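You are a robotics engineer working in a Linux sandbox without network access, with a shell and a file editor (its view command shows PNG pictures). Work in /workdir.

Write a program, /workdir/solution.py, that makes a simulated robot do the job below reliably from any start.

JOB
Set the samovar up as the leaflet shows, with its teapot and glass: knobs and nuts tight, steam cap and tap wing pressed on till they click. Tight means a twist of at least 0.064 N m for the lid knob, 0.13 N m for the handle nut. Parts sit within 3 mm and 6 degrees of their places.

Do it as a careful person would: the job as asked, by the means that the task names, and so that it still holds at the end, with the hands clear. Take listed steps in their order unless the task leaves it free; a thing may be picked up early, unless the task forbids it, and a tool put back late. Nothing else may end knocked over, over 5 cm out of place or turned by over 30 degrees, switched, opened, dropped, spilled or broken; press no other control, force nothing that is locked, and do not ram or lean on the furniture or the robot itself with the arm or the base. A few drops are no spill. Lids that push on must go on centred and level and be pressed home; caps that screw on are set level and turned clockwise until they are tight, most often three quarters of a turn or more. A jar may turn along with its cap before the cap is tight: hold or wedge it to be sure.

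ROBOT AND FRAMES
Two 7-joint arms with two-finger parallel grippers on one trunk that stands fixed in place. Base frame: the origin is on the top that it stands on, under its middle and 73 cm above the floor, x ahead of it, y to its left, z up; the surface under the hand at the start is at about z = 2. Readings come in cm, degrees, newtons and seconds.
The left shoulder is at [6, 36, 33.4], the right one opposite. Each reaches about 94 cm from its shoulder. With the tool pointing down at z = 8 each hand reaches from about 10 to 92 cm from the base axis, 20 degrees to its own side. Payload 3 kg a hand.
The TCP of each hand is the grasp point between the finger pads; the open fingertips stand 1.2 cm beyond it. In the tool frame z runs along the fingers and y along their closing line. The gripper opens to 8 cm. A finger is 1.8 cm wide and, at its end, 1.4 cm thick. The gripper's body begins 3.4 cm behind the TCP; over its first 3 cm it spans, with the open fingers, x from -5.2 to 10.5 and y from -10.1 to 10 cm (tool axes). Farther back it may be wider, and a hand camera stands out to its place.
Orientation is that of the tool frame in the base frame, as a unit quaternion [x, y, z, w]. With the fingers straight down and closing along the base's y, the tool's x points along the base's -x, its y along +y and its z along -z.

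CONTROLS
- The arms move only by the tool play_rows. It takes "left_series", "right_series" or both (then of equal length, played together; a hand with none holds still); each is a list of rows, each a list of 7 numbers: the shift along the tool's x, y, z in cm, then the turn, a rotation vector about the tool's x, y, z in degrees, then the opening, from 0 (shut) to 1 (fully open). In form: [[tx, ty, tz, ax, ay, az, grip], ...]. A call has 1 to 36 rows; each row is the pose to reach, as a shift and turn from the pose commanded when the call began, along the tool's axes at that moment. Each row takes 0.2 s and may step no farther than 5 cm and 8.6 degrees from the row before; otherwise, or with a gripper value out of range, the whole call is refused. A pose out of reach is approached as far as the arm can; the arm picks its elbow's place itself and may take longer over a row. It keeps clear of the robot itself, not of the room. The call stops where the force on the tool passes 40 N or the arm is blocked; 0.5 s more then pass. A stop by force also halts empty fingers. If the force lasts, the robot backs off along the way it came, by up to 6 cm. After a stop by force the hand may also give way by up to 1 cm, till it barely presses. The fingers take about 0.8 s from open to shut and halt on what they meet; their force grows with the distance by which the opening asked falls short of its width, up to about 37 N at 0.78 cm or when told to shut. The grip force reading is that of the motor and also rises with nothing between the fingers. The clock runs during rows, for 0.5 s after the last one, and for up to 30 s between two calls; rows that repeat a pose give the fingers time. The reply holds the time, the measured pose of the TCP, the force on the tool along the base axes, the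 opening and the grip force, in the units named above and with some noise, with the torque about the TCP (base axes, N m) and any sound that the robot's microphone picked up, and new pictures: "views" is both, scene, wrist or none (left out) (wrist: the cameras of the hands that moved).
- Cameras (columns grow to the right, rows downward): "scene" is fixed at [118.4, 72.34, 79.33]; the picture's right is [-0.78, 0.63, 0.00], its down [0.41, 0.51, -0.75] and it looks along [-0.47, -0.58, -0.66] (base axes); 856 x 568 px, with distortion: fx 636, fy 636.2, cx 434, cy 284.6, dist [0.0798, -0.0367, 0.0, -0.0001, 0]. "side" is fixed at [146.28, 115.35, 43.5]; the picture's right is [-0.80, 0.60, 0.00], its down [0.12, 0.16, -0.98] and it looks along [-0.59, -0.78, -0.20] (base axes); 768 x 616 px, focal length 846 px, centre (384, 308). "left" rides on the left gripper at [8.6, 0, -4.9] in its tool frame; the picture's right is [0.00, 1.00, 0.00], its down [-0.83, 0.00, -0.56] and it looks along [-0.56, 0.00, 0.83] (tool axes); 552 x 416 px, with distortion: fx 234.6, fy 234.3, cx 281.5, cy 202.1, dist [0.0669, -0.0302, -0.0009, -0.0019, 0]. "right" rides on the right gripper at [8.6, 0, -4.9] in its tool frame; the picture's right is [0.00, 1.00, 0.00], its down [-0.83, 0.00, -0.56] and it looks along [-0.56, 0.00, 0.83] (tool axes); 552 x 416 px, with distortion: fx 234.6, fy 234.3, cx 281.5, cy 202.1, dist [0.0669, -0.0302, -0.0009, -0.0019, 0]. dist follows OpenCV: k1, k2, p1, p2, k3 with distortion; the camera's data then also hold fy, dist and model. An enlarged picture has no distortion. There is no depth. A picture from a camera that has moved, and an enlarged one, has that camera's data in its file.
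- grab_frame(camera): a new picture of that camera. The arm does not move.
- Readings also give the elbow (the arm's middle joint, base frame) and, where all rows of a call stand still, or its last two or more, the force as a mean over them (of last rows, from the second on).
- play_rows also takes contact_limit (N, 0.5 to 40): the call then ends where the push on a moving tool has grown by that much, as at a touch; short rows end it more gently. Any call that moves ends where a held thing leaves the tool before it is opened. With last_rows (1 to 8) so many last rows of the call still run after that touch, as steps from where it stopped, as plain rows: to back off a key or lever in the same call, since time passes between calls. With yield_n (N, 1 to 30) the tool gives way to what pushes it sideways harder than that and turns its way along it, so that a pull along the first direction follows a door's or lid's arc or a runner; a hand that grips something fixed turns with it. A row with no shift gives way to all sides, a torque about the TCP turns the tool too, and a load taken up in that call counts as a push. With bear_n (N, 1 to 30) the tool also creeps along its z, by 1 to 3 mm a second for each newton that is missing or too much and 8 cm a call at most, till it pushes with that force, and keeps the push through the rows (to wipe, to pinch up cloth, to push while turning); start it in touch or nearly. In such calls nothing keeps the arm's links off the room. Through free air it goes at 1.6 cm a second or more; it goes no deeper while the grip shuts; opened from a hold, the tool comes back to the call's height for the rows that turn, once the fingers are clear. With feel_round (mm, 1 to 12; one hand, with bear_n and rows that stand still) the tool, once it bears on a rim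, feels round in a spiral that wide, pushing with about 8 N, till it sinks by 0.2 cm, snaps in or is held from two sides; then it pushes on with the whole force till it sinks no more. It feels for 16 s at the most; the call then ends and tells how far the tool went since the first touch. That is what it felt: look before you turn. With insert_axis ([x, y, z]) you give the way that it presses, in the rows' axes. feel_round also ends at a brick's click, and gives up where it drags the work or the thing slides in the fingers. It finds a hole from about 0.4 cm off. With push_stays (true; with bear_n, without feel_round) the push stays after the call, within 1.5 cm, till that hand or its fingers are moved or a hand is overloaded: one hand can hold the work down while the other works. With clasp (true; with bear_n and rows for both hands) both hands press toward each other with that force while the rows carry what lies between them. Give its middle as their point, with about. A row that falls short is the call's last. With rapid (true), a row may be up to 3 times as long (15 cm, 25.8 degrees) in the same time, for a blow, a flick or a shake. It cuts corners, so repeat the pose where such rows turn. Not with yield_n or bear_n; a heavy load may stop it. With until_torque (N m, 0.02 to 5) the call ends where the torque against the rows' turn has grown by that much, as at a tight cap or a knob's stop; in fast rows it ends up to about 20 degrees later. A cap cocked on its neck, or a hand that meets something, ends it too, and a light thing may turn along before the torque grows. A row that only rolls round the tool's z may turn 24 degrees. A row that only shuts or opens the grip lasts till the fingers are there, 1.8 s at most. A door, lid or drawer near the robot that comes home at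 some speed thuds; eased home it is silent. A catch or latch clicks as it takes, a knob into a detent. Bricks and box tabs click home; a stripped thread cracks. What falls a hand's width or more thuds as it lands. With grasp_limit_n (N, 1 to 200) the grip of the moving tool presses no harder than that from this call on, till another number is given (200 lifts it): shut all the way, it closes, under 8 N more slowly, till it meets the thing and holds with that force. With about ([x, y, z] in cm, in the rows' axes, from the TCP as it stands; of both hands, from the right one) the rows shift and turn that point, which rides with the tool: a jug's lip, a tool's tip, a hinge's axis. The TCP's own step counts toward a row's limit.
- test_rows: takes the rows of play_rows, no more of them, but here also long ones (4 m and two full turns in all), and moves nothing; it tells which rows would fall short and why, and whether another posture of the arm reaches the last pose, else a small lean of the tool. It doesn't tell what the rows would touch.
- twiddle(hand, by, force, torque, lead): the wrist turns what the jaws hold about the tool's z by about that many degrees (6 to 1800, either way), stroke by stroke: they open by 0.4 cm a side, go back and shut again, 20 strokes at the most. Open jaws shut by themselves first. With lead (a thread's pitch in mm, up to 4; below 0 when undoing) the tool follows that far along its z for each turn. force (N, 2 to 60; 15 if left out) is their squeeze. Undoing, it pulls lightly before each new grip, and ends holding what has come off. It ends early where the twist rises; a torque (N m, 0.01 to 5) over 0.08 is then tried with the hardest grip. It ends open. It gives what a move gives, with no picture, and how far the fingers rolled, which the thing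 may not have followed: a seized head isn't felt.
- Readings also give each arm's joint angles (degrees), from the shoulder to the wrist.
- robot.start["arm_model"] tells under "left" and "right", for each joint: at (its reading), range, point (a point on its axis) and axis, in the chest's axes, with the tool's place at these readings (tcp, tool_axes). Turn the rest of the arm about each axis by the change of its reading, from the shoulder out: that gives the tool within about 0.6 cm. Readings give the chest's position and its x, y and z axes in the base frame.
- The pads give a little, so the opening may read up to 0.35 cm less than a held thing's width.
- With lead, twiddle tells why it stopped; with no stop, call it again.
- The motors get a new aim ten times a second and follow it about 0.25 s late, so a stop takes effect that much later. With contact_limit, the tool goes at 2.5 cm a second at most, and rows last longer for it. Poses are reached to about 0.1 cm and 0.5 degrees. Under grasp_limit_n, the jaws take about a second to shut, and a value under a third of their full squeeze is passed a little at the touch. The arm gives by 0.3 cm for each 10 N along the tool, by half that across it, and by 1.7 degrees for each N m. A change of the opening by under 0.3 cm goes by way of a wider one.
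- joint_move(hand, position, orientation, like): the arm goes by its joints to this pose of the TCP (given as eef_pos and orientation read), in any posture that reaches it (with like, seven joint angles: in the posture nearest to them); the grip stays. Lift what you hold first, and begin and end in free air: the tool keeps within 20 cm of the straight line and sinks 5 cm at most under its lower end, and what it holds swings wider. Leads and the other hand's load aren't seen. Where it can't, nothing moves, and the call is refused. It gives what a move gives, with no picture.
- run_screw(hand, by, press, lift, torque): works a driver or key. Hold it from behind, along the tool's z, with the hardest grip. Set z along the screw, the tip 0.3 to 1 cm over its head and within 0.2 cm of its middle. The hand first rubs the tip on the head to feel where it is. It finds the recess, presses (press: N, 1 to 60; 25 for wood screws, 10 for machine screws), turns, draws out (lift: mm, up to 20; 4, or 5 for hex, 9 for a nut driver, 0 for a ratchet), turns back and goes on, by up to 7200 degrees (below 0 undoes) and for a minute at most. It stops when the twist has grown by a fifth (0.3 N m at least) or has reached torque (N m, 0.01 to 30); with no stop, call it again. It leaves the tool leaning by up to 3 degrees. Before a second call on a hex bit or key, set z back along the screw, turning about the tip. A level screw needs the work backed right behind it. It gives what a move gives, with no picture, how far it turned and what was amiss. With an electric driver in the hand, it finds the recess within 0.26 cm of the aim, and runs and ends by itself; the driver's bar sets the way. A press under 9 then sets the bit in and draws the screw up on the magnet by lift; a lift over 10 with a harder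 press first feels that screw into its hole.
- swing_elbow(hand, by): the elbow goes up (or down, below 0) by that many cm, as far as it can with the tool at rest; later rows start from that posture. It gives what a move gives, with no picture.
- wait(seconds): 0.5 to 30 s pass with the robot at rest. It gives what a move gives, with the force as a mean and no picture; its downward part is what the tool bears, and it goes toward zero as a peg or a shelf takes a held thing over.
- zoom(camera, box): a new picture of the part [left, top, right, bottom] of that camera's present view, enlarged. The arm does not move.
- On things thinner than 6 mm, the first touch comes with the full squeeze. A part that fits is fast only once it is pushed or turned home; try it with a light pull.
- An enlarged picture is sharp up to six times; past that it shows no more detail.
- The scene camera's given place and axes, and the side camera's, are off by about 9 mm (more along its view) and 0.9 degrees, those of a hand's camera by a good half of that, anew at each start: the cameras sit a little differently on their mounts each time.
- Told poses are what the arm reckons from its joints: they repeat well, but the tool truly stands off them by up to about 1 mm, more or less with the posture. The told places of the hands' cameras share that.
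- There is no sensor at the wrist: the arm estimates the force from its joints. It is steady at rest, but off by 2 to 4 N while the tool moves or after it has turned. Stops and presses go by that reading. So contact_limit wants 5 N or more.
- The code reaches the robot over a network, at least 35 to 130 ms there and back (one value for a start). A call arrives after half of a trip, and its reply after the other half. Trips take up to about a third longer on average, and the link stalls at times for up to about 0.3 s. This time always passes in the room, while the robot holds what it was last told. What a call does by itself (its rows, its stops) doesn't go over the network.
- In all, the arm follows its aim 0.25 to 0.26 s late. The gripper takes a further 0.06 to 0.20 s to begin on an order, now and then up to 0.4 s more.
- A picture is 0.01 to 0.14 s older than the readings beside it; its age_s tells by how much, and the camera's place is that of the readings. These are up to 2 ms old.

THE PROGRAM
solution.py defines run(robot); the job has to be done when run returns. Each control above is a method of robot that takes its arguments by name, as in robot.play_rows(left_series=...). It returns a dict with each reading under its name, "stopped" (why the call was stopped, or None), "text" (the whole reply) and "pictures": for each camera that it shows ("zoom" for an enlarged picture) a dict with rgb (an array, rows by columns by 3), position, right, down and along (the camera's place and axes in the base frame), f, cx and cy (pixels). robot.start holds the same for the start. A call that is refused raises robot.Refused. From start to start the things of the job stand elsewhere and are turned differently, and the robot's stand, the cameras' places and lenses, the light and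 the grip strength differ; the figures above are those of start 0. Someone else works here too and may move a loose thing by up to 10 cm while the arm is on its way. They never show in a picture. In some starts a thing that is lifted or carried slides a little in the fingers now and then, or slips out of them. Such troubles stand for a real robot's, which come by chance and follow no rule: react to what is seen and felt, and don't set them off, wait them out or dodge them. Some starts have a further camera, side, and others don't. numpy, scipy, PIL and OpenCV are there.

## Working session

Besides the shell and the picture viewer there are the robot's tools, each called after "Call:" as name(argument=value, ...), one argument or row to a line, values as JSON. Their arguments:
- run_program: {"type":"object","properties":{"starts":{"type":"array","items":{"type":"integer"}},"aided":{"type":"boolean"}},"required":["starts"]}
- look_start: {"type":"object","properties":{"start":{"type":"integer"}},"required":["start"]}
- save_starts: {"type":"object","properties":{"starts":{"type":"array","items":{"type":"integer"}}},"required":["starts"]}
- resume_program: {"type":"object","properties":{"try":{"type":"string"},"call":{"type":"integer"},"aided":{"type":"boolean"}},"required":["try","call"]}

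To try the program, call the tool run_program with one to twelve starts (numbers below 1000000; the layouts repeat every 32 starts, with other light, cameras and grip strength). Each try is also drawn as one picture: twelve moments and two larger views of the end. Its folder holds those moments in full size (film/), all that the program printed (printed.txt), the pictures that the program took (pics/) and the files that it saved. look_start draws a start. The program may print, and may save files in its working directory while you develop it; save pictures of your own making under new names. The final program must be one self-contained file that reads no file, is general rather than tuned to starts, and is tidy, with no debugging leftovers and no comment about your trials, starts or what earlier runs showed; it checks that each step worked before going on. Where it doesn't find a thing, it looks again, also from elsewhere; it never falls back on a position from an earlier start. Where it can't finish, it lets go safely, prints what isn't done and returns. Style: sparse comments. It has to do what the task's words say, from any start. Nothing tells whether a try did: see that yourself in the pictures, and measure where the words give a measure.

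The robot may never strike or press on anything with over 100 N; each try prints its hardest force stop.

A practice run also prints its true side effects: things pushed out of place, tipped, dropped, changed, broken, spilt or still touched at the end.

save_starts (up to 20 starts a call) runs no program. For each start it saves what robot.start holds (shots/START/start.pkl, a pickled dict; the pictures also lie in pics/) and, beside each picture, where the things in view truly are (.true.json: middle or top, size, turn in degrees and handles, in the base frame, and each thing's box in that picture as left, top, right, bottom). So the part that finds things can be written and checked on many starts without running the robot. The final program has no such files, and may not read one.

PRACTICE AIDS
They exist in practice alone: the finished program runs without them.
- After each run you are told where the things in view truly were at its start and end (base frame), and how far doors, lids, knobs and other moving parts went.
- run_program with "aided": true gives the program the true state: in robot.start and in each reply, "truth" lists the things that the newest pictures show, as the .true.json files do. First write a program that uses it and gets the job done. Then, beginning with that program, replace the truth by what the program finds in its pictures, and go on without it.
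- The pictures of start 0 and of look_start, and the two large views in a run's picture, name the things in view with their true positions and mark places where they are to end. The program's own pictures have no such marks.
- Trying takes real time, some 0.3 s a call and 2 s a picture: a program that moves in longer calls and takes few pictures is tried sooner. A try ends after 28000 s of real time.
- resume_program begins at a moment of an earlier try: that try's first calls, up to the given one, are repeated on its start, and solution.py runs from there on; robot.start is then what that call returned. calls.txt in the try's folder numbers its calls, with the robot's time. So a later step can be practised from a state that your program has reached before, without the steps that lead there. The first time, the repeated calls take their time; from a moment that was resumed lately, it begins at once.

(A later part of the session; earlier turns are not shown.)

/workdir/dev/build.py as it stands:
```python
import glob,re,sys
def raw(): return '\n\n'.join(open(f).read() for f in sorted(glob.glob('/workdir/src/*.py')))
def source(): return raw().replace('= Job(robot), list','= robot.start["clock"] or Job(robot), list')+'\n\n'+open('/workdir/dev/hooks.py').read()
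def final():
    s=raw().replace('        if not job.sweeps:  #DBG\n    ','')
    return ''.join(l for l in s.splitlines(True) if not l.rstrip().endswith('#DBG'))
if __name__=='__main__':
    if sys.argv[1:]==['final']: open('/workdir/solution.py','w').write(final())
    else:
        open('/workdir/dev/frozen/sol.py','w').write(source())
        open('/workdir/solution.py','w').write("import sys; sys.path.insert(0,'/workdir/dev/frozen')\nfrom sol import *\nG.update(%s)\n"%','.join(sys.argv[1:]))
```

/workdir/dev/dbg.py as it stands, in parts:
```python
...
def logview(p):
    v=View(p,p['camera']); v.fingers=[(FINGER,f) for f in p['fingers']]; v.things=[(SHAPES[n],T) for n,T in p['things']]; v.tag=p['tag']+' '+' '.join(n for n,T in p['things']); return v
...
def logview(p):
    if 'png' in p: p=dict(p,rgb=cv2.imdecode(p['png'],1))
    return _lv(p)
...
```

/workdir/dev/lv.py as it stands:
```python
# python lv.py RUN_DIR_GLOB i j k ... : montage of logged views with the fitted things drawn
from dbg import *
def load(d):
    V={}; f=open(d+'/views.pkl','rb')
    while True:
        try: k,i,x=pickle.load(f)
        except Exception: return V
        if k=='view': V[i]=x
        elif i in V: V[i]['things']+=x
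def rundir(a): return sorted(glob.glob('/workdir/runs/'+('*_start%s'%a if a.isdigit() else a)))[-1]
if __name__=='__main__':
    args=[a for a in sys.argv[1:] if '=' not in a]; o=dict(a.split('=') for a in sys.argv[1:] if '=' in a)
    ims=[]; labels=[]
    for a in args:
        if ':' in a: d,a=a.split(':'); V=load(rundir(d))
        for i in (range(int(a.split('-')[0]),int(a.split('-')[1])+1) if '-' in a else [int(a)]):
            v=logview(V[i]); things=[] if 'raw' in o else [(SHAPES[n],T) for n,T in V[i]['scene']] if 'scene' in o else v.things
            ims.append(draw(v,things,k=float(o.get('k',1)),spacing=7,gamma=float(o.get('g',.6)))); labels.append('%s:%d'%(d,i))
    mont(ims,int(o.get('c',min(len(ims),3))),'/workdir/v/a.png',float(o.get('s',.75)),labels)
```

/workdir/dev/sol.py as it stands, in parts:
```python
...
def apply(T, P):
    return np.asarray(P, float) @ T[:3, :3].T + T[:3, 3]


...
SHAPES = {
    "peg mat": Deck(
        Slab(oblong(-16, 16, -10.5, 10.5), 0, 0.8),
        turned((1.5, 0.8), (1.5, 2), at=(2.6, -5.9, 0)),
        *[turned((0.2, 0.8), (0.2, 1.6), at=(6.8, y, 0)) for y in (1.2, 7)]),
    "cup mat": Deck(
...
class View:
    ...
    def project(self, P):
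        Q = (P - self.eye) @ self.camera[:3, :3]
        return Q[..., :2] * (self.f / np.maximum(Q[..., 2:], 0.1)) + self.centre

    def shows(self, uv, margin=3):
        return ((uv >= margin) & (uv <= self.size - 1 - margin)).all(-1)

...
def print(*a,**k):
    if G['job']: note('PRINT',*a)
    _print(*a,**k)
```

```bash
cd /workdir; cat dev/hooks.py | head -120; cat dev/dbg.py; ls runs/*/views.pkl | wc -l; ls runs/*/views.pkl | tail -70 | cut -d/ -f2 | tr '\n' ' '; cat src/a_head.py
```

```text
# debugging hooks, appended to the source in practice builds
import os,pickle,time,sys
np.set_printoptions(precision=2,suppress=True,linewidth=200); cv2.setNumThreads(1)
G=dict(calls=0,views=0,clock=0,job=None,quiet=False,stop=None,resume=None,lazy="",only={},tries=5,minutes=22,t0=time.time())
def vec(T): return np.r_[T[:3,3],rotvec(T[:3,:3])]
def _f(a): return '%.2f'%a if isinstance(a,float) else '['+' '.join('%.2f'%x for x in a)+']' if isinstance(a,np.ndarray) else str(a)
def note(*a,views=(),things=()):
    if G['quiet']: return
    open('log.txt','a').write('%d|%d '%(G['calls'],G['clock'])+' '.join(map(_f,a))+(' v%s'%','.join(str(v.index) for v in views) if views else '')+'\n')
    for v in views: pickle.dump(('things',v.index,[(t.name,t.T) for t in things]),open('views.pkl','ab'))
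def dbg_view(v):
    v.index=G['views']; G['views']+=1; j=G['job']
    pickle.dump(('view',v.index,dict(png=cv2.imencode('.jpg',v.rgb,[1,97])[1],f=v.f,cx=v.centre[0]+.5,cy=v.centre[1]+.5,camera=v.camera,tool=v.tool,hand=v.arm.hand,fingers=[f[1] for f in v.fingers[:2]],tag=str(v.index),things=[],call=G['calls'],
        scene=[(t.name,v.tool@v.arm.hold if t is v.arm.load else t.T) for t in j.scene.things])),open('views.pkl','ab'))
def dbg_call(arm,control,args,r):
    G['calls']+=1; G['clock']=r.get('clock',G['clock']); st=r.get('stopped')
    open('joints.txt','a').write(' '.join(map(str,[G['calls'],int(arm.side),G['clock'],*arm.read('joint angles'),*arm.read('elbow'),*arm.force,arm.gap]))+'\n')
    if r.get('truth'):
        tr=r['truth']; tr=tr.get('things',tr) if isinstance(tr,dict) else tr; known=G.setdefault('known',[]); p=getattr(G['job'],'failed',None)
        for t in tr:
            same=sorted((k for k in known if k['name']==t['name']),key=lambda k:norm(np.subtract(k['centre'],t['centre'])))
            d=norm(np.subtract(same[0]['centre'],t['centre'])) if same else 9
            if same and d>8 and t['name'] in('handle grip','lid knob','handle nut') or len(same)<1+(t['name'] in('handle grip','lid knob','handle nut')) and d>.5: known.append(dict(t)); continue
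            k=same[0]; dy=abs(wrap(t['yaw']-k['yaw']))*(t['name'] in('samovar body','samovar lid','small teapot','glass holder'))
            if d>.35 or dy>3.5 or abs(t['tilt']-k['tilt'])>5:
                mine=p and {'potlid':'teapot lid','lid':'samovar lid'}.get(p.thing.name,p.thing.name)
                if not(mine and t['name'].endswith(mine)): note('KNOCK',t['name'],np.subtract(t['centre'],k['centre']),int(wrap(t['yaw']-k['yaw'])),t['tilt'],'at',t['centre'],arm.hand,arm.tool[:3,3].round(0),[f.name for f in __import__('traceback').extract_stack()[-9:-3]][-5:])
                k.update(t)
    if time.time()-G['t0']>60*G['minutes']: raise SystemExit('watchdog')
    if r.get('heard') or (st and 'as much as was asked' not in st) or 'feel_round' in args:
        x=' '.join(l for l in r['text'].split('\n') if not l.startswith(('clock','left_','right_','chest','right joints','left joints','stops so')))
        note('  !',control,arm.tool[:3,3],x[:260] if 'feel_round' in args else '%s %s %s'%(r.get('heard'),st,r.get('fingers rolled','')))
def dbg_scene(job,old):
    note('SCENE',', '.join('%s %d (%.0f,%.0f)%s'%(t.name,100*t.credit,*t.middle[:2],' t%d'%t.tilt if t.tilt>1 else '') for t in job.scene.things if not getattr(t,'told',0)),'LACKS',[n for g in BY_SIZE for n in g if job.scene.lacks(n)],'cpu',time.process_time())
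    for t in job.scene.things: t.told=1
def dbg_plan(p):
    final=p.final
    note('PLAN',p.thing.name,'seat' if final else 'stage '+_f(p.goal[:3,3])+' t%d'%angle(p.goal[:3,2],UP),p.arm.hand,'cost',p.cost,'pitch',int(p.grasp.pitch),'w',p.grasp.width,'yaw',int(attitude(p.arm,p.thing.T@p.grasp.tool)[3]),int(attitude(p.arm,p.goal@p.grasp.tool)[3]),'cpu',int(time.process_time()))
class _P(pickle.Pickler):
    def persistent_id(s,o): return 'robot' if o is G['robot'] else next((n for n in SHAPES if SHAPES[n] is o),None) if isinstance(o,Shape) else None
class _U(pickle.Unpickler):
    def persistent_load(s,n): return G['robot'] if n=='robot' else SHAPES[n]
    def find_class(s,m,n): return globals()[n] if m in('sol','dbg') else super().find_class(m,n)
def dbg_start(robot,job,left):
    G['robot']=robot
    if robot.start['clock']>0:
        job,n,G['calls']=_U(open(G['resume'],'rb')).load(); left=STEPS[-n:]
        for a in job.arms: a.readings.update(robot.start)
    s=int(os.getcwd().split('start')[-1].split('_')[0])
    if isinstance(G['lazy'],dict): G['lazy']=G['lazy'].get(s,'')
    if s in G['only']: left=[STEPS[k] for k in G['only'][s]]
    G['job']=job; return job,left
def dbg_step(job,step):
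    k=[s is step for s in STEPS].index(True)
    if G.get('k')==k or G['quiet']: return
    G['k']=k; job.arms[0].call('wait',seconds=.5); note('==== STEP',k,step.name)
    _P(open('state%d.pkl'%k,'wb')).dump((job,len(STEPS)-k,G['calls']))
    if k==G.get('spoil'):
        del G['spoil']; st=STEPS[3]; kn=min(job.scene.named('knob'),key=lambda t:job.off_seat(t,st)); kn.fitted=False; keep=[(t,t.T) for t in job.scene.things]
        p=job.choose(st); job.take(p); G['twist']=G['by']; job.turn_lid(p.arm,st); job.let_go(p.arm); job.park(p.arm)
        for t,T in keep: t.T=T
        kn.fitted=True; job.review_lid(); job.review_lid()
    if G['stop'] is not None and k>=G['stop'] or os.path.exists('STOP') or os.path.exists('/workdir/STOP'): raise SystemExit('stop')
def dbg_end(job): note('END cpu',time.process_time())
_print=print
def print(*a,**k):
    if G['job']: note('PRINT',*a)
    _print(*a,**k)
import os; os.environ['OMP_NUM_THREADS']=os.environ['OPENBLAS_NUM_THREADS']='1'
import sys,pickle,glob,time; sys.path.insert(0,'/workdir/dev')
import build; exec(compile(build.source(),'/workdir/dev/sol.py','exec')); open('/workdir/dev/sol.py','w').write(build.source())
from mont import mont
from truth import truth,start
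np.set_printoptions(precision=3,suppress=True,linewidth=170)
def draw(view,things,k=2,spacing=4,crop=None,gamma=.7):
    im=cv2.resize((255*(view.rgb[...,::-1]/255.)**gamma).astype(np.uint8),None,fx=k,fy=k,interpolation=cv2.INTER_CUBIC)
    U=[]
    for m in things:
        P,D=sight(view,*m,[o for o in things if o is not m],spacing)
        uv=(view.project(P)+.5)*k-.5; U.append(uv)
        for u in uv: cv2.circle(im,(int(u[0]*16),int(u[1]*16)),10,(0,255,0),-1,cv2.LINE_AA,4)
    if crop is not None and len(U[0]):
        a=np.maximum(U[0].min(0)-crop,0).astype(int); b=(U[0].max(0)+crop).astype(int); im=im[a[1]:b[1],a[0]:b[0]]
    return im
def delta(v): return pose(Rotation.from_rotvec(v[3:],degrees=True).as_matrix(),v[:3])
def vec(T): return np.r_[T[:3,3],rotvec(T[:3,:3])]
def plane(v,O,ex,ez,xr,zr,ppc,grid=True):
    from prof import rect
    R=v.camera; p=dict(rgb=v.rgb,position=v.eye,right=R[:3,0],down=R[:3,1],along=R[:3,2],f=v.f,cx=v.centre[0],cy=v.centre[1])
    return rect(p,np.array(O,float),np.array(ex,float),np.array(ez,float),xr,zr,ppc,grid)
def logview(p):
    v=View(p,p['camera']); v.fingers=[(FINGER,f) for f in p['fingers']]; v.things=[(SHAPES[n],T) for n,T in p['things']]; v.tag=p['tag']+' '+' '.join(n for n,T in p['things']); return v
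def loadlog(run): return pickle.load(open(glob.glob('/workdir/runs/%03d_*/log.pkl'%int(run))[0],'rb'))
_lv=logview
def logview(p):
    if 'png' in p: p=dict(p,rgb=cv2.imdecode(p['png'],1))
    return _lv(p)
def survey(s): return pickle.load(open([f for f in sorted(glob.glob('/workdir/runs/*_start%d/log.pkl'%s)) if 14<=int(f.split('/')[-2][:3])<=18][-1],'rb'))
def bgr(v,g=.8): return (255*(v.rgb[...,::-1]/255.)**g).astype(np.uint8)
SV=[2,3,4,7,9,10,15,16,22,24,27,29]
def sweep_views(s,tags=('sweep',)): return [logview(p) for p in survey(s) if p['tag'] in tags]
cv2.setNumThreads(1)
NAMES={'fire tube':'tube','glass holder':'holder','handle grip':'grip','handle nut':'nut','lid knob':'knob','samovar body':'body','samovar crown':'crown','samovar lid':'lid','small teapot':'teapot','small teapot lid':'potlid','tap spindle':'spindle','tea strainer':'strainer','waisted tea glass':'glass'}
def true_near(s,t):
    m=apply(t.T,t.shape.middle+np.array([{'body':5,'holder':1.05}.get(t.name,0),0,0]))
    q=min(truth(s%32),key=lambda q:norm(q['centre']-m)); return NAMES[q['name']],norm(q['centre']-m),q
def scene_of(s):
    S=Scene(); S.things=[Thing(*t) for t in pickle.load(open('/workdir/dev/scene%d.pkl'%s,'rb'))]; return S
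G['quiet']=True
class FakeRobot:
    Refused=KeyError
Scene.refuted=[]
def state(d,k):
    G['robot']=FakeRobot(); return _U(open('%s/state%d.pkl'%(d,k),'rb')).load()[0]
70
016_start0 016_start23 018_start18 018_start21 021_start21 021_start23 022_start23 023_start0 023_start23 024_start13 024_start23 025_start13 025_start8 026_start12 026_start14 026_start25 026_start30 027_start29 027_start3 027_start9 028_start10 028_start24 028_start27 029_start10 029_start3 029_start4 030_start33 030_start37 030_start38 030_start39 030_start43 030_start48 031_start49 031_start51 031_start52 031_start58 031_start60 031_start63 033_start58 034_start63 035_start34 035_start40 035_start47 035_start50 035_start54 035_start64 036_start45 036_start53 036_start55 036_start57 036_start59 036_start62 037_start35 037_start36 037_start41 037_start42 037_start46 037_start56 037_start61 037_start90 037_start95 039_start39 039_start6151 040_start39 041_start11265 041_start13334 041_start14345 041_start15373 041_start16402 041_start6151 """Assembles the samovar, its teapot and its glass in the order of the leaflet. Units: cm, degrees, newtons."""
import collections
import contextlib
import copy
import functools
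import itertools

import cv2
import numpy as np
from scipy.ndimage import maximum_filter1d
from scipy.spatial import ConvexHull, cKDTree
from scipy.spatial.transform import Rotation

HANDS = ("right", "left")
UP = np.array([0.0, 0.0, 1.0])
DOWN = np.diag([-1.0, 1.0, -1.0])


# ---------------------------------------------------------------- geometry

def unit(v):
    v = np.asarray(v, float)
    return v / np.maximum(np.linalg.norm(v, axis=-1, keepdims=True), 1e-9)


def dot(a, b):
    return (a * b).sum(-1)


def norm(v):
    return np.linalg.norm(v, axis=-1)


def wrap(degrees):
    return (degrees + 180) % 360 - 180


def rot(axis, degrees):
    axis = np.eye(3)["xyz".index(axis)] if isinstance(axis, str) else unit(axis)
    K, a = np.cross(np.eye(3), axis), np.radians(degrees)[..., None, None]
    return np.eye(3) + np.sin(a) * K + (1 - np.cos(a)) * (K @ K)


def rotvec(R):
    return np.degrees(Rotation.from_matrix(R).as_rotvec())


def pose(R=None, p=(0, 0, 0)):
    R = np.eye(3) if R is None else R
    T = np.zeros(np.broadcast_shapes(R.shape[:-2], np.shape(p)[:-1]) + (4, 4))
    T[..., :3, :3], T[..., :3, 3], T[..., 3, 3] = R, p, 1
    return T


def shifted(T, d):
    return pose(T[..., :3, :3], T[..., :3, 3] + d)


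def inv(T):
    return np.linalg.inv(T)


def apply(T, P):
    return np.asarray(P, float) @ T[:3, :3].T + T[:3, 3]


def angle(a, b):
    return np.degrees(np.arccos(np.clip(dot(unit(a), unit(b)), -1, 1)))


def tilt(T):
    return angle(T[:3, 2], UP)


def heading(v):
    return np.degrees(np.arctan2(v[1], v[0]))


def level(degrees):
    a = np.radians(degrees)
    return np.stack([np.cos(a), np.sin(a), np.zeros_like(a)], -1)


def align(a, b):
    """The least rotation that takes direction a to direction b."""
    axis = np.cross(a, b)
    return rot(axis if norm(axis) > 1e-9 else np.cross(a, [0.6, 0.8, 0.01]), angle(a, b))


def along_line(points, step):
    """Evenly spread points on a polyline, with its direction at each."""
    points = np.asarray(points, float)
    legs = np.diff(points, axis=0)
    ends = np.cumsum(norm(legs))
    count = max(1, round(ends[-1] / step))
    s = (np.arange(count) + 0.5) * ends[-1] / count
    i = np.searchsorted(ends, s)
    return points[i + 1] - unit(legs)[i] * (ends[i] - s)[:, None], unit(legs)[i]


def grid(*axes):
    return np.stack(np.meshgrid(*axes, indexing="ij"), -1).reshape(-1, len(axes)).astype(float)
```

```bash
cd /workdir/dev; (python build.py tries=16 minutes=80 >/dev/null; cp final_042.py ../solution.py; cat build.py; timeout 500 python mock.py 10 2>&1 | cut -c1-170 | tail -50)
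```

```text
import glob,re,sys
def raw(): return '\n\n'.join(open(f).read() for f in sorted(glob.glob('/workdir/src/*.py')))
def source(): return raw().replace('= Job(robot), list','= robot.start["clock"] or Job(robot), list')+'\n\n'+open('/workdir/dev/hooks.py').read()
def final():
    s=raw().replace('        if not job.sweeps:  #DBG\n    ','')
    return ''.join(l for l in s.splitlines(True) if not l.rstrip().endswith('#DBG'))
if __name__=='__main__':
    if sys.argv[1:]==['final']: open('/workdir/solution.py','w').write(final())
    else:
        open('/workdir/dev/frozen/sol.py','w').write(source())
        open('/workdir/solution.py','w').write("import sys; sys.path.insert(0,'/workdir/dev/frozen')\nfrom sol import *\nG.update(%s)\n"%','.join(sys.argv[1:]))
10 111s sim 1019 calls 525 jm 59: tube(89>180) r5 p-45; knob(0>0) r5 p-15; grip(0>0) r6 p45; nut(0>0) r6 p-7; body(0>0) l15 p30 31s; LOOK[9. 5. 2.]; nut(0>6) l12 p45; str
```

```bash
cd /workdir/dev; cat mock.py | head -120; cat > s1.py <<'EOF'
from lv import *
import collections
out=[]
for f in sorted(glob.glob('/workdir/runs/*/views.pkl')):
    if int(f.split('/')[-2][:3])<25: continue
    V=load(os.path.dirname(f))
    for i in sorted(V):
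        if i+1 in V and V[i]['things'] and V[i+1]['things']:
            (n,T),(n2,T2)=V[i]['things'][0],V[i+1]['things'][0]
            if n==n2 and n in('lid','teapot','holder') and np.allclose(T,T2):
                v=logview(V[i+1])
                if v.shows(v.project(apply(T,SHAPES[n].cloud))).mean()>.93: out.append((f.split('/')[-2],i,n,T,[V[i],V[i+1]]))
print(collections.Counter(o[2] for o in out))
pickle.dump(out,open('trim.pkl','wb'))
EOF
time python s1.py
```

```text
# kinematic stand-in: runs the job on saved scenes and reports the least clearances
from p1 import *
import dbg
class Mock:
    Refused=KeyError
    def __init__(s,J): s.J=J; s.t=0; s.T={a.hand:a.tool for a in J.arms}; s.q={a.hand:a.joints for a in J.arms}; s.gap={h:8. for h in HANDS}; s.w=0; s.bad={}; s.n=0; s.jm=0; s.pressed=False
    def arm(s,h): return s.J.arms[HANDS.index(h)]
    def reply(s,h,**k):
        s.n+=1; T=s.arm(h).chain.tool(s.q[h]); s.t+=.5
        return {h+'_eef_pos':T[:3,3],h+'_orientation':Rotation.from_matrix(T[:3,:3]).as_quat(),h+'_finger_gap':s.gap[h],h+'_joint angles':s.q[h],'stopped':None,'clock':s.t,**k}
    def flag(s,k,v): s.bad[s.step+':'+k]=round(float(min(v,s.bad.get(s.step+':'+k,9))),2)
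    def check(s,h,Q,free):
        a=s.arm(h); O=s.J.scene.obstacles(a.load); g=O.arm_gap(a,Q).min()
        if g<.3 and not(s.step=='body' and not free): s.flag('arm@%d'%s.n,g)
        o=s.arm(HANDS[h=='right']); c,r=o.chain.spheres(s.q[o.hand]); g=(norm(a.chain.spheres(Q)[0][:,:,None]-c)-r).min()-5.7
        if g<3: s.flag('other',g)
        for T in a.chain.tool(Q):
            g=min(O.hand_gap(T,hand_boxes(s.gap[h]+.1)),O.above_ground(T,hand_boxes(s.gap[h]))+.2)
            if g<=0 and len(Q)>1 and free: s.flag('hand',g)
        s.rel=False
    def lagged(s,h,Q):
        if not G.get('travel'): return
        a=s.arm(h); O=s.J.scene.obstacles(a.load); Q=np.r_[[s.q[h]],Q,Q[-1:],Q[-1:]]; q=Q[0]; g=[]; B=hand_boxes(s.gap[h])
        for p,n in zip(Q,Q[1:]):
            for t in (.25,.5,.75,1): q=q+(p+t*(n-p)-q)*.3; g.append(O.hand_gap(a.chain.tool(q),B))
        if min(g)<min(.5,g[0]-.1,g[-1]-.1): s.flag('lag',min(g))
    def play_rows(s,contact_limit=None,**k):
        h='left' if 'left_series' in k else 'right'; rows=np.array(k[h+'_series']); a=s.arm(h); T=np.array([s.T[h]@delta(r[:6]) for r in rows])
        d=inv(np.r_[[s.T[h]],T[:-1]])@T; assert len(rows)<=36 and norm(d[:,:3,3]).max()<5 and ((norm(rotvec(d[:,:3,:3]))<8.6)|(norm(rotvec(d[:,:3,:3]))<24)&(norm(d[:,:3,3])<.01)).all()
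        s.gap[h]=rows[-1,6]*8 or s.w; Q=a.chain.follow(s.q[h],T); s.lagged(h,Q); s.check(h,Q,(contact_limit or 0)<14 and not s.pressed); s.pressed=(contact_limit or 0)>14 or s.pressed and len(rows)==1; s.q[h]=Q[-1]; s.T[h]=T[-1]; s.t+=.2*len(rows)
        m=norm(a.chain.tool(Q)[:,:3,3]-T[:,:3,3]).max()
        if m>.7: s.flag('miss',-m)
        return s.reply(h,heard='snap' if (contact_limit or 0)>14 else None)
    def joint_move(s,hand,position,orientation,like):
        s.T[hand]=pose(Rotation.from_quat(orientation).as_matrix(),position); s.q[hand]=s.arm(hand).chain.follow(np.array(like),np.array([s.T[hand]]*3))[-1]; s.jm+=1; s.check(hand,s.q[hand][None],True); return s.reply(hand)
    def twiddle(s,hand,**k): return s.reply(hand,stopped='torque asked for',**{'fingers rolled':30})
    def wait(s,seconds): return {}
_travel=Job.travel
def travel(*a):
    G['travel']=1
    try: _travel(*a)
    finally: G['travel']=0
Job.travel=travel
def play(J,tag):
    M=Mock(J); J.surveyed=True; J.sweeps=7; J.home=J.body.T; G['tries']=8; M.step='start'; M.rel=False; out=[]; T0=time.time()
    for a in J.arms: a.robot=M
    dbg.dbg_call=lambda *a:None; Arm.view=lambda *a,**k:None; Job.measure=lambda *a,**k:True; Job.measure_mate=lambda *a:True; Job.measure_hold=lambda *a:None
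    Job.look_around=Job.survey=lambda *a:out.append('LOOK%s'%vec(inv(J.home)@J.body.T)[[0,1,5]].round()); Job.locate=lambda *a:[]
    def lower(self,arm,goal,beyond): arm.move(goal@inv(arm.hold),step=.5); return 0.
    Job.lower=lower
    def plan(p):
        M.w=p.grasp.width; M.step=p.thing.name; dt=time.time()-M.t0
        if not p.final or p.cost>6 or dt>8: out.append('%s%s %s%.0f p%d%s'%(p.thing.name,'' if p.final else '(%d>%d)'%(p.thing.tilt,tilt(p.goal)+.5),p.arm.hand[0],p.cost,p.grasp.pitch,' %ds'%dt if dt>8 else ''))
        M.t0=time.time()
    def pr(*a):
        if 'no hand' in a[0] or 'in the way' in a[0]: raise Trouble('')
        out.append(a[0][:-15])
    dbg.dbg_plan=plan; dbg._print=pr
    dbg.note=lambda *a,**k:out.append('%s %s'%(a[0],np.round(a[1],1))) if a[0] in('route fault','draw') else None
    M.t0=time.time()
    try: getattr(J,'arrange',int)()
    except Trouble as e: out.append('FAIL %s'%e)
    for step in STEPS:
        M.t0=time.time(); ts=[t for t in J.scene.named(step.name) if t.loose]
        if not ts: out.append('NO '+step.name); continue
        try: J.install(step)
        except Trouble as e:
            out.append('FAIL %s %s %ds'%(step.name,[(*t.middle.round(1).tolist()[:2],int(t.tilt)) for t in ts],time.time()-M.t0)); t=ts[0]; t.T=J.seat(step)@pose(rot('z',step.facings[0])); t.fitted=True
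    print(tag,'%ds'%(time.time()-T0),'sim %d calls %d jm %d:'%(M.t,M.n,M.jm),'; '.join(out)[:600],M.bad or '',flush=True)
import builtins; print=builtins.print
if __name__=='__main__':
    for s in map(int,sys.argv[1:]): play(job_of(s),s)
Counter({'holder': 131, 'lid': 92, 'teapot': 92})
real	0m5.135s
user	0m1.485s
sys	0m0.484s
```

View /workdir/runs/042_start28298/film.png

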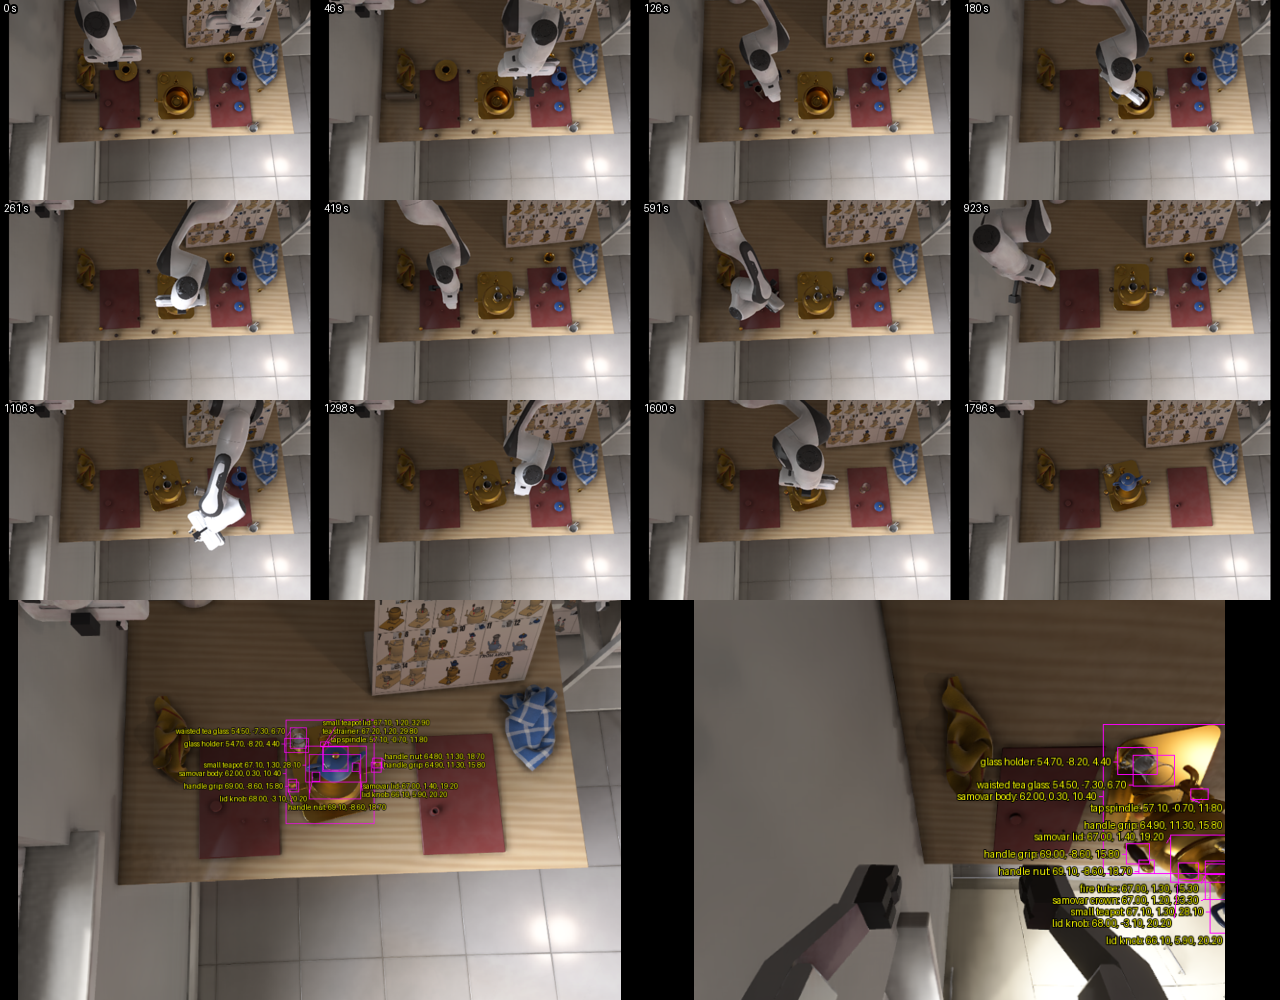

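```bash
cd /workdir; cmp solution.py dev/final_042.py && echo same; cat src/h_plan.py
```

```text
same
# ---------------------------------------------------------------- routes and grasps

def attitude(arm, tool):
    """A tool pose as position, turn about the upright (within the wrist's range) and lean."""
    lean = align(-UP, tool[:3, 2])
    middle = heading(tool[:3, 3] - 20 * tool[:3, 2] - arm.chain.shoulder) - 45 * arm.side
    turn = heading((lean.T @ tool[:3, :3] @ DOWN)[:, 0])
    return np.r_[tool[:3, 3], middle + wrap(turn - middle), rotvec(lean)]


def from_attitude(a):
    return pose(Rotation.from_rotvec(a[..., 4:], degrees=True).as_matrix() @ rot("z", a[..., 3]) @ DOWN, a[..., :3])


def joint_line(a, b, step=22):
    return np.linspace(a, b, 2 + int(np.abs(b - a).max() / step))


def routes(arm, goal, posture, obstacles):
    """Ways to the goal over whatever stands between: how much room each lacks, a first leg, postures to take, a last leg."""
    chain, a, b = arm.chain, attitude(arm, arm.tool), attitude(arm, goal)
    t, ramp = np.linspace(0, 1, 2 + int(max(norm(b[:2] - a[:2]) / 1.5, norm(b[3:] - a[3:]) / 9))), np.linspace(0, 1, 6)
    inward = unit((chain.shoulder * [1, 0.5, 0] - (a[:3] + b[:3]) / 2) * [1, 1, 0])
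    usual = 1.0 if len(t) < 10 else 2.5
    wanted = min(2.3, *obstacles.leeway(arm, np.array([arm.tool, goal]), np.array([arm.joints, posture]))) - 0.3
    alike = np.clip(obstacles.arm_gap(arm, posture) / 3, 0.4, 2)

    def lack(steps):
        q = np.vstack([joint_line(*pair, 6) for pair in zip(steps, steps[1:])])
        jump = np.abs(np.diff(steps, axis=0)).max() - 40
        return max(jump, wanted - obstacles.leeway(arm, chain.tool(q), q).min(), *(obstacles.headroom(arm, T, 0.6) for T in chain.tool(q)))

    for margin, bow, extra in ((usual, 0, 0), (usual, 8, 0), (usual, 0, 7), (2, 18, 0), (2, 12, 10), (1, 0, 0), (1, 8, 16), (1, -8, 0), (6, 0, 0)):
        way = a + t[:, None] * (b - a)
        way[:, :3] += np.sin(np.pi * t)[:, None] * (bow * inward + extra * UP)
        floor = maximum_filter1d(way[:, 2] + [obstacles.headroom(arm, T, margin) for T in from_attitude(way)], 3).clip(way[:, 2])
        way[:, 2] = np.minimum(np.maximum.accumulate(floor), np.maximum.accumulate(floor[::-1])[::-1])
        top = from_attitude(way)
        tools = np.r_[between(arm.tool, top[0], ramp[:-1]), top, between(top[-1], goal, ramp[1:])]
        q = np.array([chain.follow(arm.joints, tools), chain.follow(posture, tools[::-1])[::-1]])
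        misses = norm((chain.tool(q) - tools) @ [10, 0, 0, 1])
        before, after = np.maximum(wanted - obstacles.leeway(arm, tools, q), 0) + 0.3 * np.maximum(misses - 0.5, 0)
        before, after = np.maximum.accumulate(before), np.maximum.accumulate(after[::-1])[::-1]
        k = 5 + np.argmin((np.maximum(before, after) + norm(q[0] - q[1]) / 1000)[5:-5])
        if norm(np.subtract(*chain.spheres(q[:, k])[0])).max() < alike:
            yield max(before[-6], after[k]), [], [], tools
            continue
        steps = [chain.follow(like, tools[[k, k, k]])[-1] for like in joint_line(*q[:, k])]
        yield max(before[k], after[k], lack(steps)), tools[:k + 1], steps[1:], tools[k + 1:]
        for i, j in ((5 + len(t) // 4, -6 - len(t) // 4), (5, -6)):
            steps = joint_line(q[0, i], q[1, j])
            yield max(before[i], after[j], lack(steps)) + 0.1, tools[:i + 1], steps[1:], tools[j + 1:]


# For each part, the bands that may be held, the best first: the width between the pads, the height on the axis,
# and how far beyond the TCP that point may lie. The body is held by the ring on its tray.
HOLDS = {
    "body": [(5.44, 1.88, (0,)), (5.44, 2.17, (0,))],
    "tube": [(3.8, 13.5, (0.3, 0.7)), (3.8, 11, (0.3,)), (3.8, 7.5, (0.3,))],
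    "lid": [(4.8, 2.3, (0.55, 0.85))],
    "cap": [(1.7, 0.85, (0.6, 0.9, 1.1))],
    "knob": [(1.9, 1.6, (0.6, 0.9, 1.05))],
    "grip": [(2.34, 2.1, (0.3, 0.7, 0.9))],
    "nut": [(1.86, 0.9, (0.55, 0.9, 1.05))],
    "spindle": [(1.9, 2.85, (0.6, 0.9, 1.05))],
    "wing": [(3.1, 2.55, (0.2, 0.6)), (0.5, 2.4, (0.2, 0.6)), (1.9, 0.8, (0.6, 0.9, 1.05))],
    "crown": [(5.8, 3.35, (0.3, 0.7)), (4.86, 0.9, (0.3, 0.7))],
    "teapot": [(5.2, 6.55, (0.7, 1.0))],
    "strainer": [(5.2, 4.22, (0.65,)), (4.14, 2.2, (0.3,)), (4.14, 1, (0.3,))],
    "potlid": [(1.4, 2.35, (0.45, 0.8)), (5, 0.75, (0.6, 0.9))],
    "holder": [(4.2, 2.4, (0.3, 0.7, 1.0)), (4.2, 1, (0.3,))],
    "glass": [(4.4, 7, (0.3, 0.7)), (3.55, 1.5, (0.3, 0.7))],
}


class Grasp:
    """A tool pose in the part's frame that closes across its axis and leans from it by the pitch."""

    def __init__(self, tool, width, pitch, cost, rough=False):
        self.tool, self.width, self.pitch, self.cost, self.rough = tool, width, pitch, cost, rough
        self.opening = min(width + 1.4, 8.0)


def grasps(name, T, pitches, bands=9):
    side = np.cross(UP, T[:3, 2]) @ T[:3, :3]
    axis, found = (*RING, 0) if name == "body" else (0, 0, 0), []
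    for rank, (width, height, depths) in enumerate(HOLDS[name][:bands]):
        turns = np.arange(0, 360, 10) + (heading(side) if tilt(T) > 45 else 0)
        if name == "wing" and rank < 2:
            turns = np.array([0, 180]) + 90 * rank
        offsets = (0, -0.4, 0.4) if tilt(T) > 45 and SHAPES[name].height < 2.5 else (0,)
        for (k, depth), pitch, offset in itertools.product(enumerate(depths), pitches, offsets):
            tools = backed(pose(rot("z", turns) @ DOWN @ rot("y", pitch), UP * (height + offset) + axis), depth)
            found += [Grasp(tool, width, pitch, 1.2 * rank + 0.5 * k + abs(pitch) / 25 + 4 * abs(offset)) for tool in tools]
    return found


def pinches(thing):
    """Rough grasps from every side, good enough to draw a thing out of a tight spot."""
    found = []
    for turn, lean, across, depth in itertools.product(range(0, 360, 6), range(-56, 57, 7), (0, -0.6, 0.6), (0.3, 0.85)):
        tool = pose(rot("z", turn) @ DOWN @ rot("y", lean), thing.middle) @ pose(p=(across, 0, -depth))
        x, y, z = apply(inv(tool), thing.cloud).T
        width = 2 * np.abs(y[(np.abs(x) < 1.1) & (z < 1.4)]).max(initial=0)
        if 0 < width < 7:
            found.append(Grasp(inv(thing.T) @ tool, width, lean, abs(lean) / 25 + 2 * abs(across) + depth + width / 2, True))
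    return found


Plan = collections.namedtuple("Plan", "cost thing arm grasp goal final")


def cheapest(plans):
    return min(filter(None, plans), key=lambda plan: plan.cost, default=None)


def remembered(method):
    """Keeps a planner's answers for arguments that are all but the same."""
    @functools.wraps(method)
    def recall(self, *arguments):
        key = method, *((a.round(2) + 0).tobytes() if isinstance(a, np.ndarray) else a for a in arguments)
            self.known[key] = method(self, *arguments)
    return recall


class Planner:
    """Picks the arm, the grasp and the goal that leave the most room for moving one thing."""

    def __init__(self, scene, arms, thing, *ignored):
        self.scene, self.arms, self.thing = scene, arms, thing
        self.obstacles = scene.obstacles(thing, *ignored)
        self.known = {}

    @remembered
    def hand_cost(self, tool, opening, way_in):
        obstacles, boxes = self.obstacles, hand_boxes(opening, way_in)
        gap = obstacles.hand_gap(tool, boxes) if obstacles.above_ground(tool, boxes) > 0.05 else 0
        if gap < 0.1 or obstacles.rise(backed(tool, way_in), hand_boxes(opening), 0.05) > 0:
            return np.inf
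        return 0.4 / min(gap, 1.5)

    @remembered
    def cost(self, arm, tool, opening, way_in):
        """How awkward it is to come straight down, and then so far along the fingers, to this pose."""
        cost = self.hand_cost(tool, opening, way_in)
        if np.isfinite(cost):
            cost += self.obstacles.posture(arm, tool)[1]
        if np.isfinite(cost) and way_in:
            cost += 0.3 * self.obstacles.posture(arm, shifted(backed(tool, way_in), UP))[1]
        for hand, failed in self.scene.mishaps:
            change = inv(failed) @ tool
            cost += (hand == arm.hand) * 2 * np.exp(-norm(np.r_[change[:3, 3] / 3, rotvec(change[:3, :3]) / 40]) ** 2)
        return cost

    @remembered
    def fits(self, tool, width):
        return box_gap(apply(inv(tool), self.thing.shape.cloud), hand_boxes(width + 0.5, 6, 1.1)) > 0.08

    def delivery(self, arm, grasp, goals, turn=0.0, bound=np.inf, extra=None):
        """The cheapest of the (penalty, pose) goals for a grasp, as its cost and pose."""
        best = (bound, None)
        for penalty, goal in goals(grasp):
            if penalty + 0.25 < best[0]:
                tool = goal @ grasp.tool
                cost = penalty + self.cost(arm, tool, grasp.width + 0.8, 0 if extra else 4)
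                if cost < best[0]:
                    cost += abs(attitude(arm, tool)[3] - turn) / 900 + (extra(self, arm, tool) if extra else 0)
                    best = min(best, (cost, goal), key=lambda option: option[0])
        return best

    def best(self, T, choices, goals, bound, extra=None):
        """The cheapest plan that takes the thing from pose T to one of the goals."""
        tools, best = T @ np.array([g.tool for g in choices]), None
        able = np.flatnonzero(self.obstacles.above_ground(tools, hand_boxes(1)) > 0)
        ranked = [(choices[i].cost + strain, arm, choices[i]) for arm in self.arms if len(able)
                  for i, strain in zip(able, arm.chain.solve(tools[able])[1]) if np.isfinite(strain)]
        for least, arm, grasp in sorted(ranked, key=lambda r: r[0]):
            if least + 0.6 > bound:
                break
            tool = T @ grasp.tool
            taking = grasp.cost + self.cost(arm, tool, grasp.opening, 6)
            if taking + 0.3 < bound and self.fits(grasp.tool, grasp.width):
                turn = attitude(arm, tool)[3]
                taking += abs(turn - attitude(arm, arm.tool)[3]) / 900
                cost, goal = self.delivery(arm, grasp, goals, turn, bound - taking, extra)
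                if goal is not None:
                    best = Plan(taking + cost, self.thing, arm, grasp, goal, bool(extra))
                    bound = 0.96 * best.cost
        return best

    def spots(self):
        return self.scene.free_spots(self.thing, (self.thing.middle + self.scene.named("body")[0].middle) / 2)

    def rests(self, grasp, banned=()):
        """Goals on free spots: upright, or so nearly that the thing stands up by itself, or else lying."""
        shape = self.thing.shape
        tipping = np.degrees(np.arctan2(shape.foot, 0.6 * shape.height))
        for slant, penalty in ((0, 0), (6, 1), (12, 2), (18, 4), (90, 9), (100, 10), (180, 18)):
            lean = grasp.pitch - np.copysign(slant, grasp.pitch)
            if abs(lean) <= 65 and not 0.6 * tipping < slant < 90:
                Rs = rot("z", np.arange(0, 360, 45.0)) @ DOWN @ rot("y", lean) @ grasp.tool[:3, :3].T
                offsets = Rs @ shape.middle * [1, 1, 0] + UP * (shape.cloud @ Rs[0, 2]).min()
                for rank, spot in enumerate(self.spots):
                    for goal in pose(Rs, spot - offsets):
                        shunned = sum(3 * np.exp(-norm((goal - T)[:3] * [1, 1, 1, 0.2]).sum() / 2) for T in banned)
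                        yield penalty + 0.3 * rank + (slant > 45) * (1 + goal[0, 2]) + shunned, goal

    def aside(self, T, banned=()):
        """The cheapest plan that takes the thing from pose T to a free spot."""
        ends = [T, T @ self.thing.shape.flip][:1 + (self.thing.name in REVERSIBLE and tilt(T) > 45)]
        plans = []
        for end in ends:
            pitches = [p for p in np.arange(-180, 181, 7.5) if abs(abs(p) - tilt(end)) < 55]
            plan = self.best(end, grasps(self.thing.name, end, pitches), functools.partial(self.rests, banned=banned), 40)
            if plan:
                grasp = Grasp(inv(T) @ end @ plan.grasp.tool, plan.grasp.width, plan.grasp.pitch, 0)
                plans.append(plan._replace(grasp=grasp, goal=plan.goal @ inv(end) @ T))
        return cheapest(plans)

    def drawing_out(self):
        """The cheapest plan that takes the thing as it lies to a free spot."""
        thing = self.thing
        turns = pose(rot("z", np.arange(0, 360, 45.0))) @ shifted(thing.T, -np.r_[thing.middle[:2], thing.cloud[:, 2].min()])
        goals = [(0.3 * rank + 1 + goal[0, 2], goal) for rank, spot in enumerate(self.spots) for goal in shifted(turns, spot)]
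        return self.best(thing.T, pinches(thing), lambda grasp: goals, 40)

    def towards(self, T, direct, stages=2):
        """The first move of a series that takes the thing from pose T to its seat by way of so many free spots at most."""
        plan, banned = direct(self, T) if tilt(T) < 25 else None, []
        while stages and len(banned) < 2 + 2 * stages and not (self.thing.fast or plan and plan.cost < 6):
            first = self.aside(T, banned)
            if not first or plan and first.cost + 2 > plan.cost:
                break
            rested = Thing(self.thing.name, first.goal)
            self.scene.drop(rested)
            then = self.towards(rested.T, direct, (stages - 1) * (rested.tilt > 25))
            if then:
                return cheapest([plan, first._replace(cost=first.cost + then.cost + 1)])
            banned.append(first.goal)
        return plan

    @remembered
    def swing(self, arm, tool):
        """How far the opened hand can roll back and forth about a screwed part."""
        turns = np.arange(-140, 141, 5.0)
        tools = tool @ pose(rot("z", turns))
        q, strain = arm.chain.solve(tools)
        ends = []
        for way in (-1, 1):
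            i = middle = len(turns) // 2
            while 0 < i < 2 * middle and strain[i + way] < strain[middle] + 0.4 and np.abs(q[i + way] - q[i]).max() < 60:
                if self.hand_cost(tools[i + way], 2.95, 0) > 1.3:
                    break
                i += way
            ends.append(turns[i])
        return ends
```

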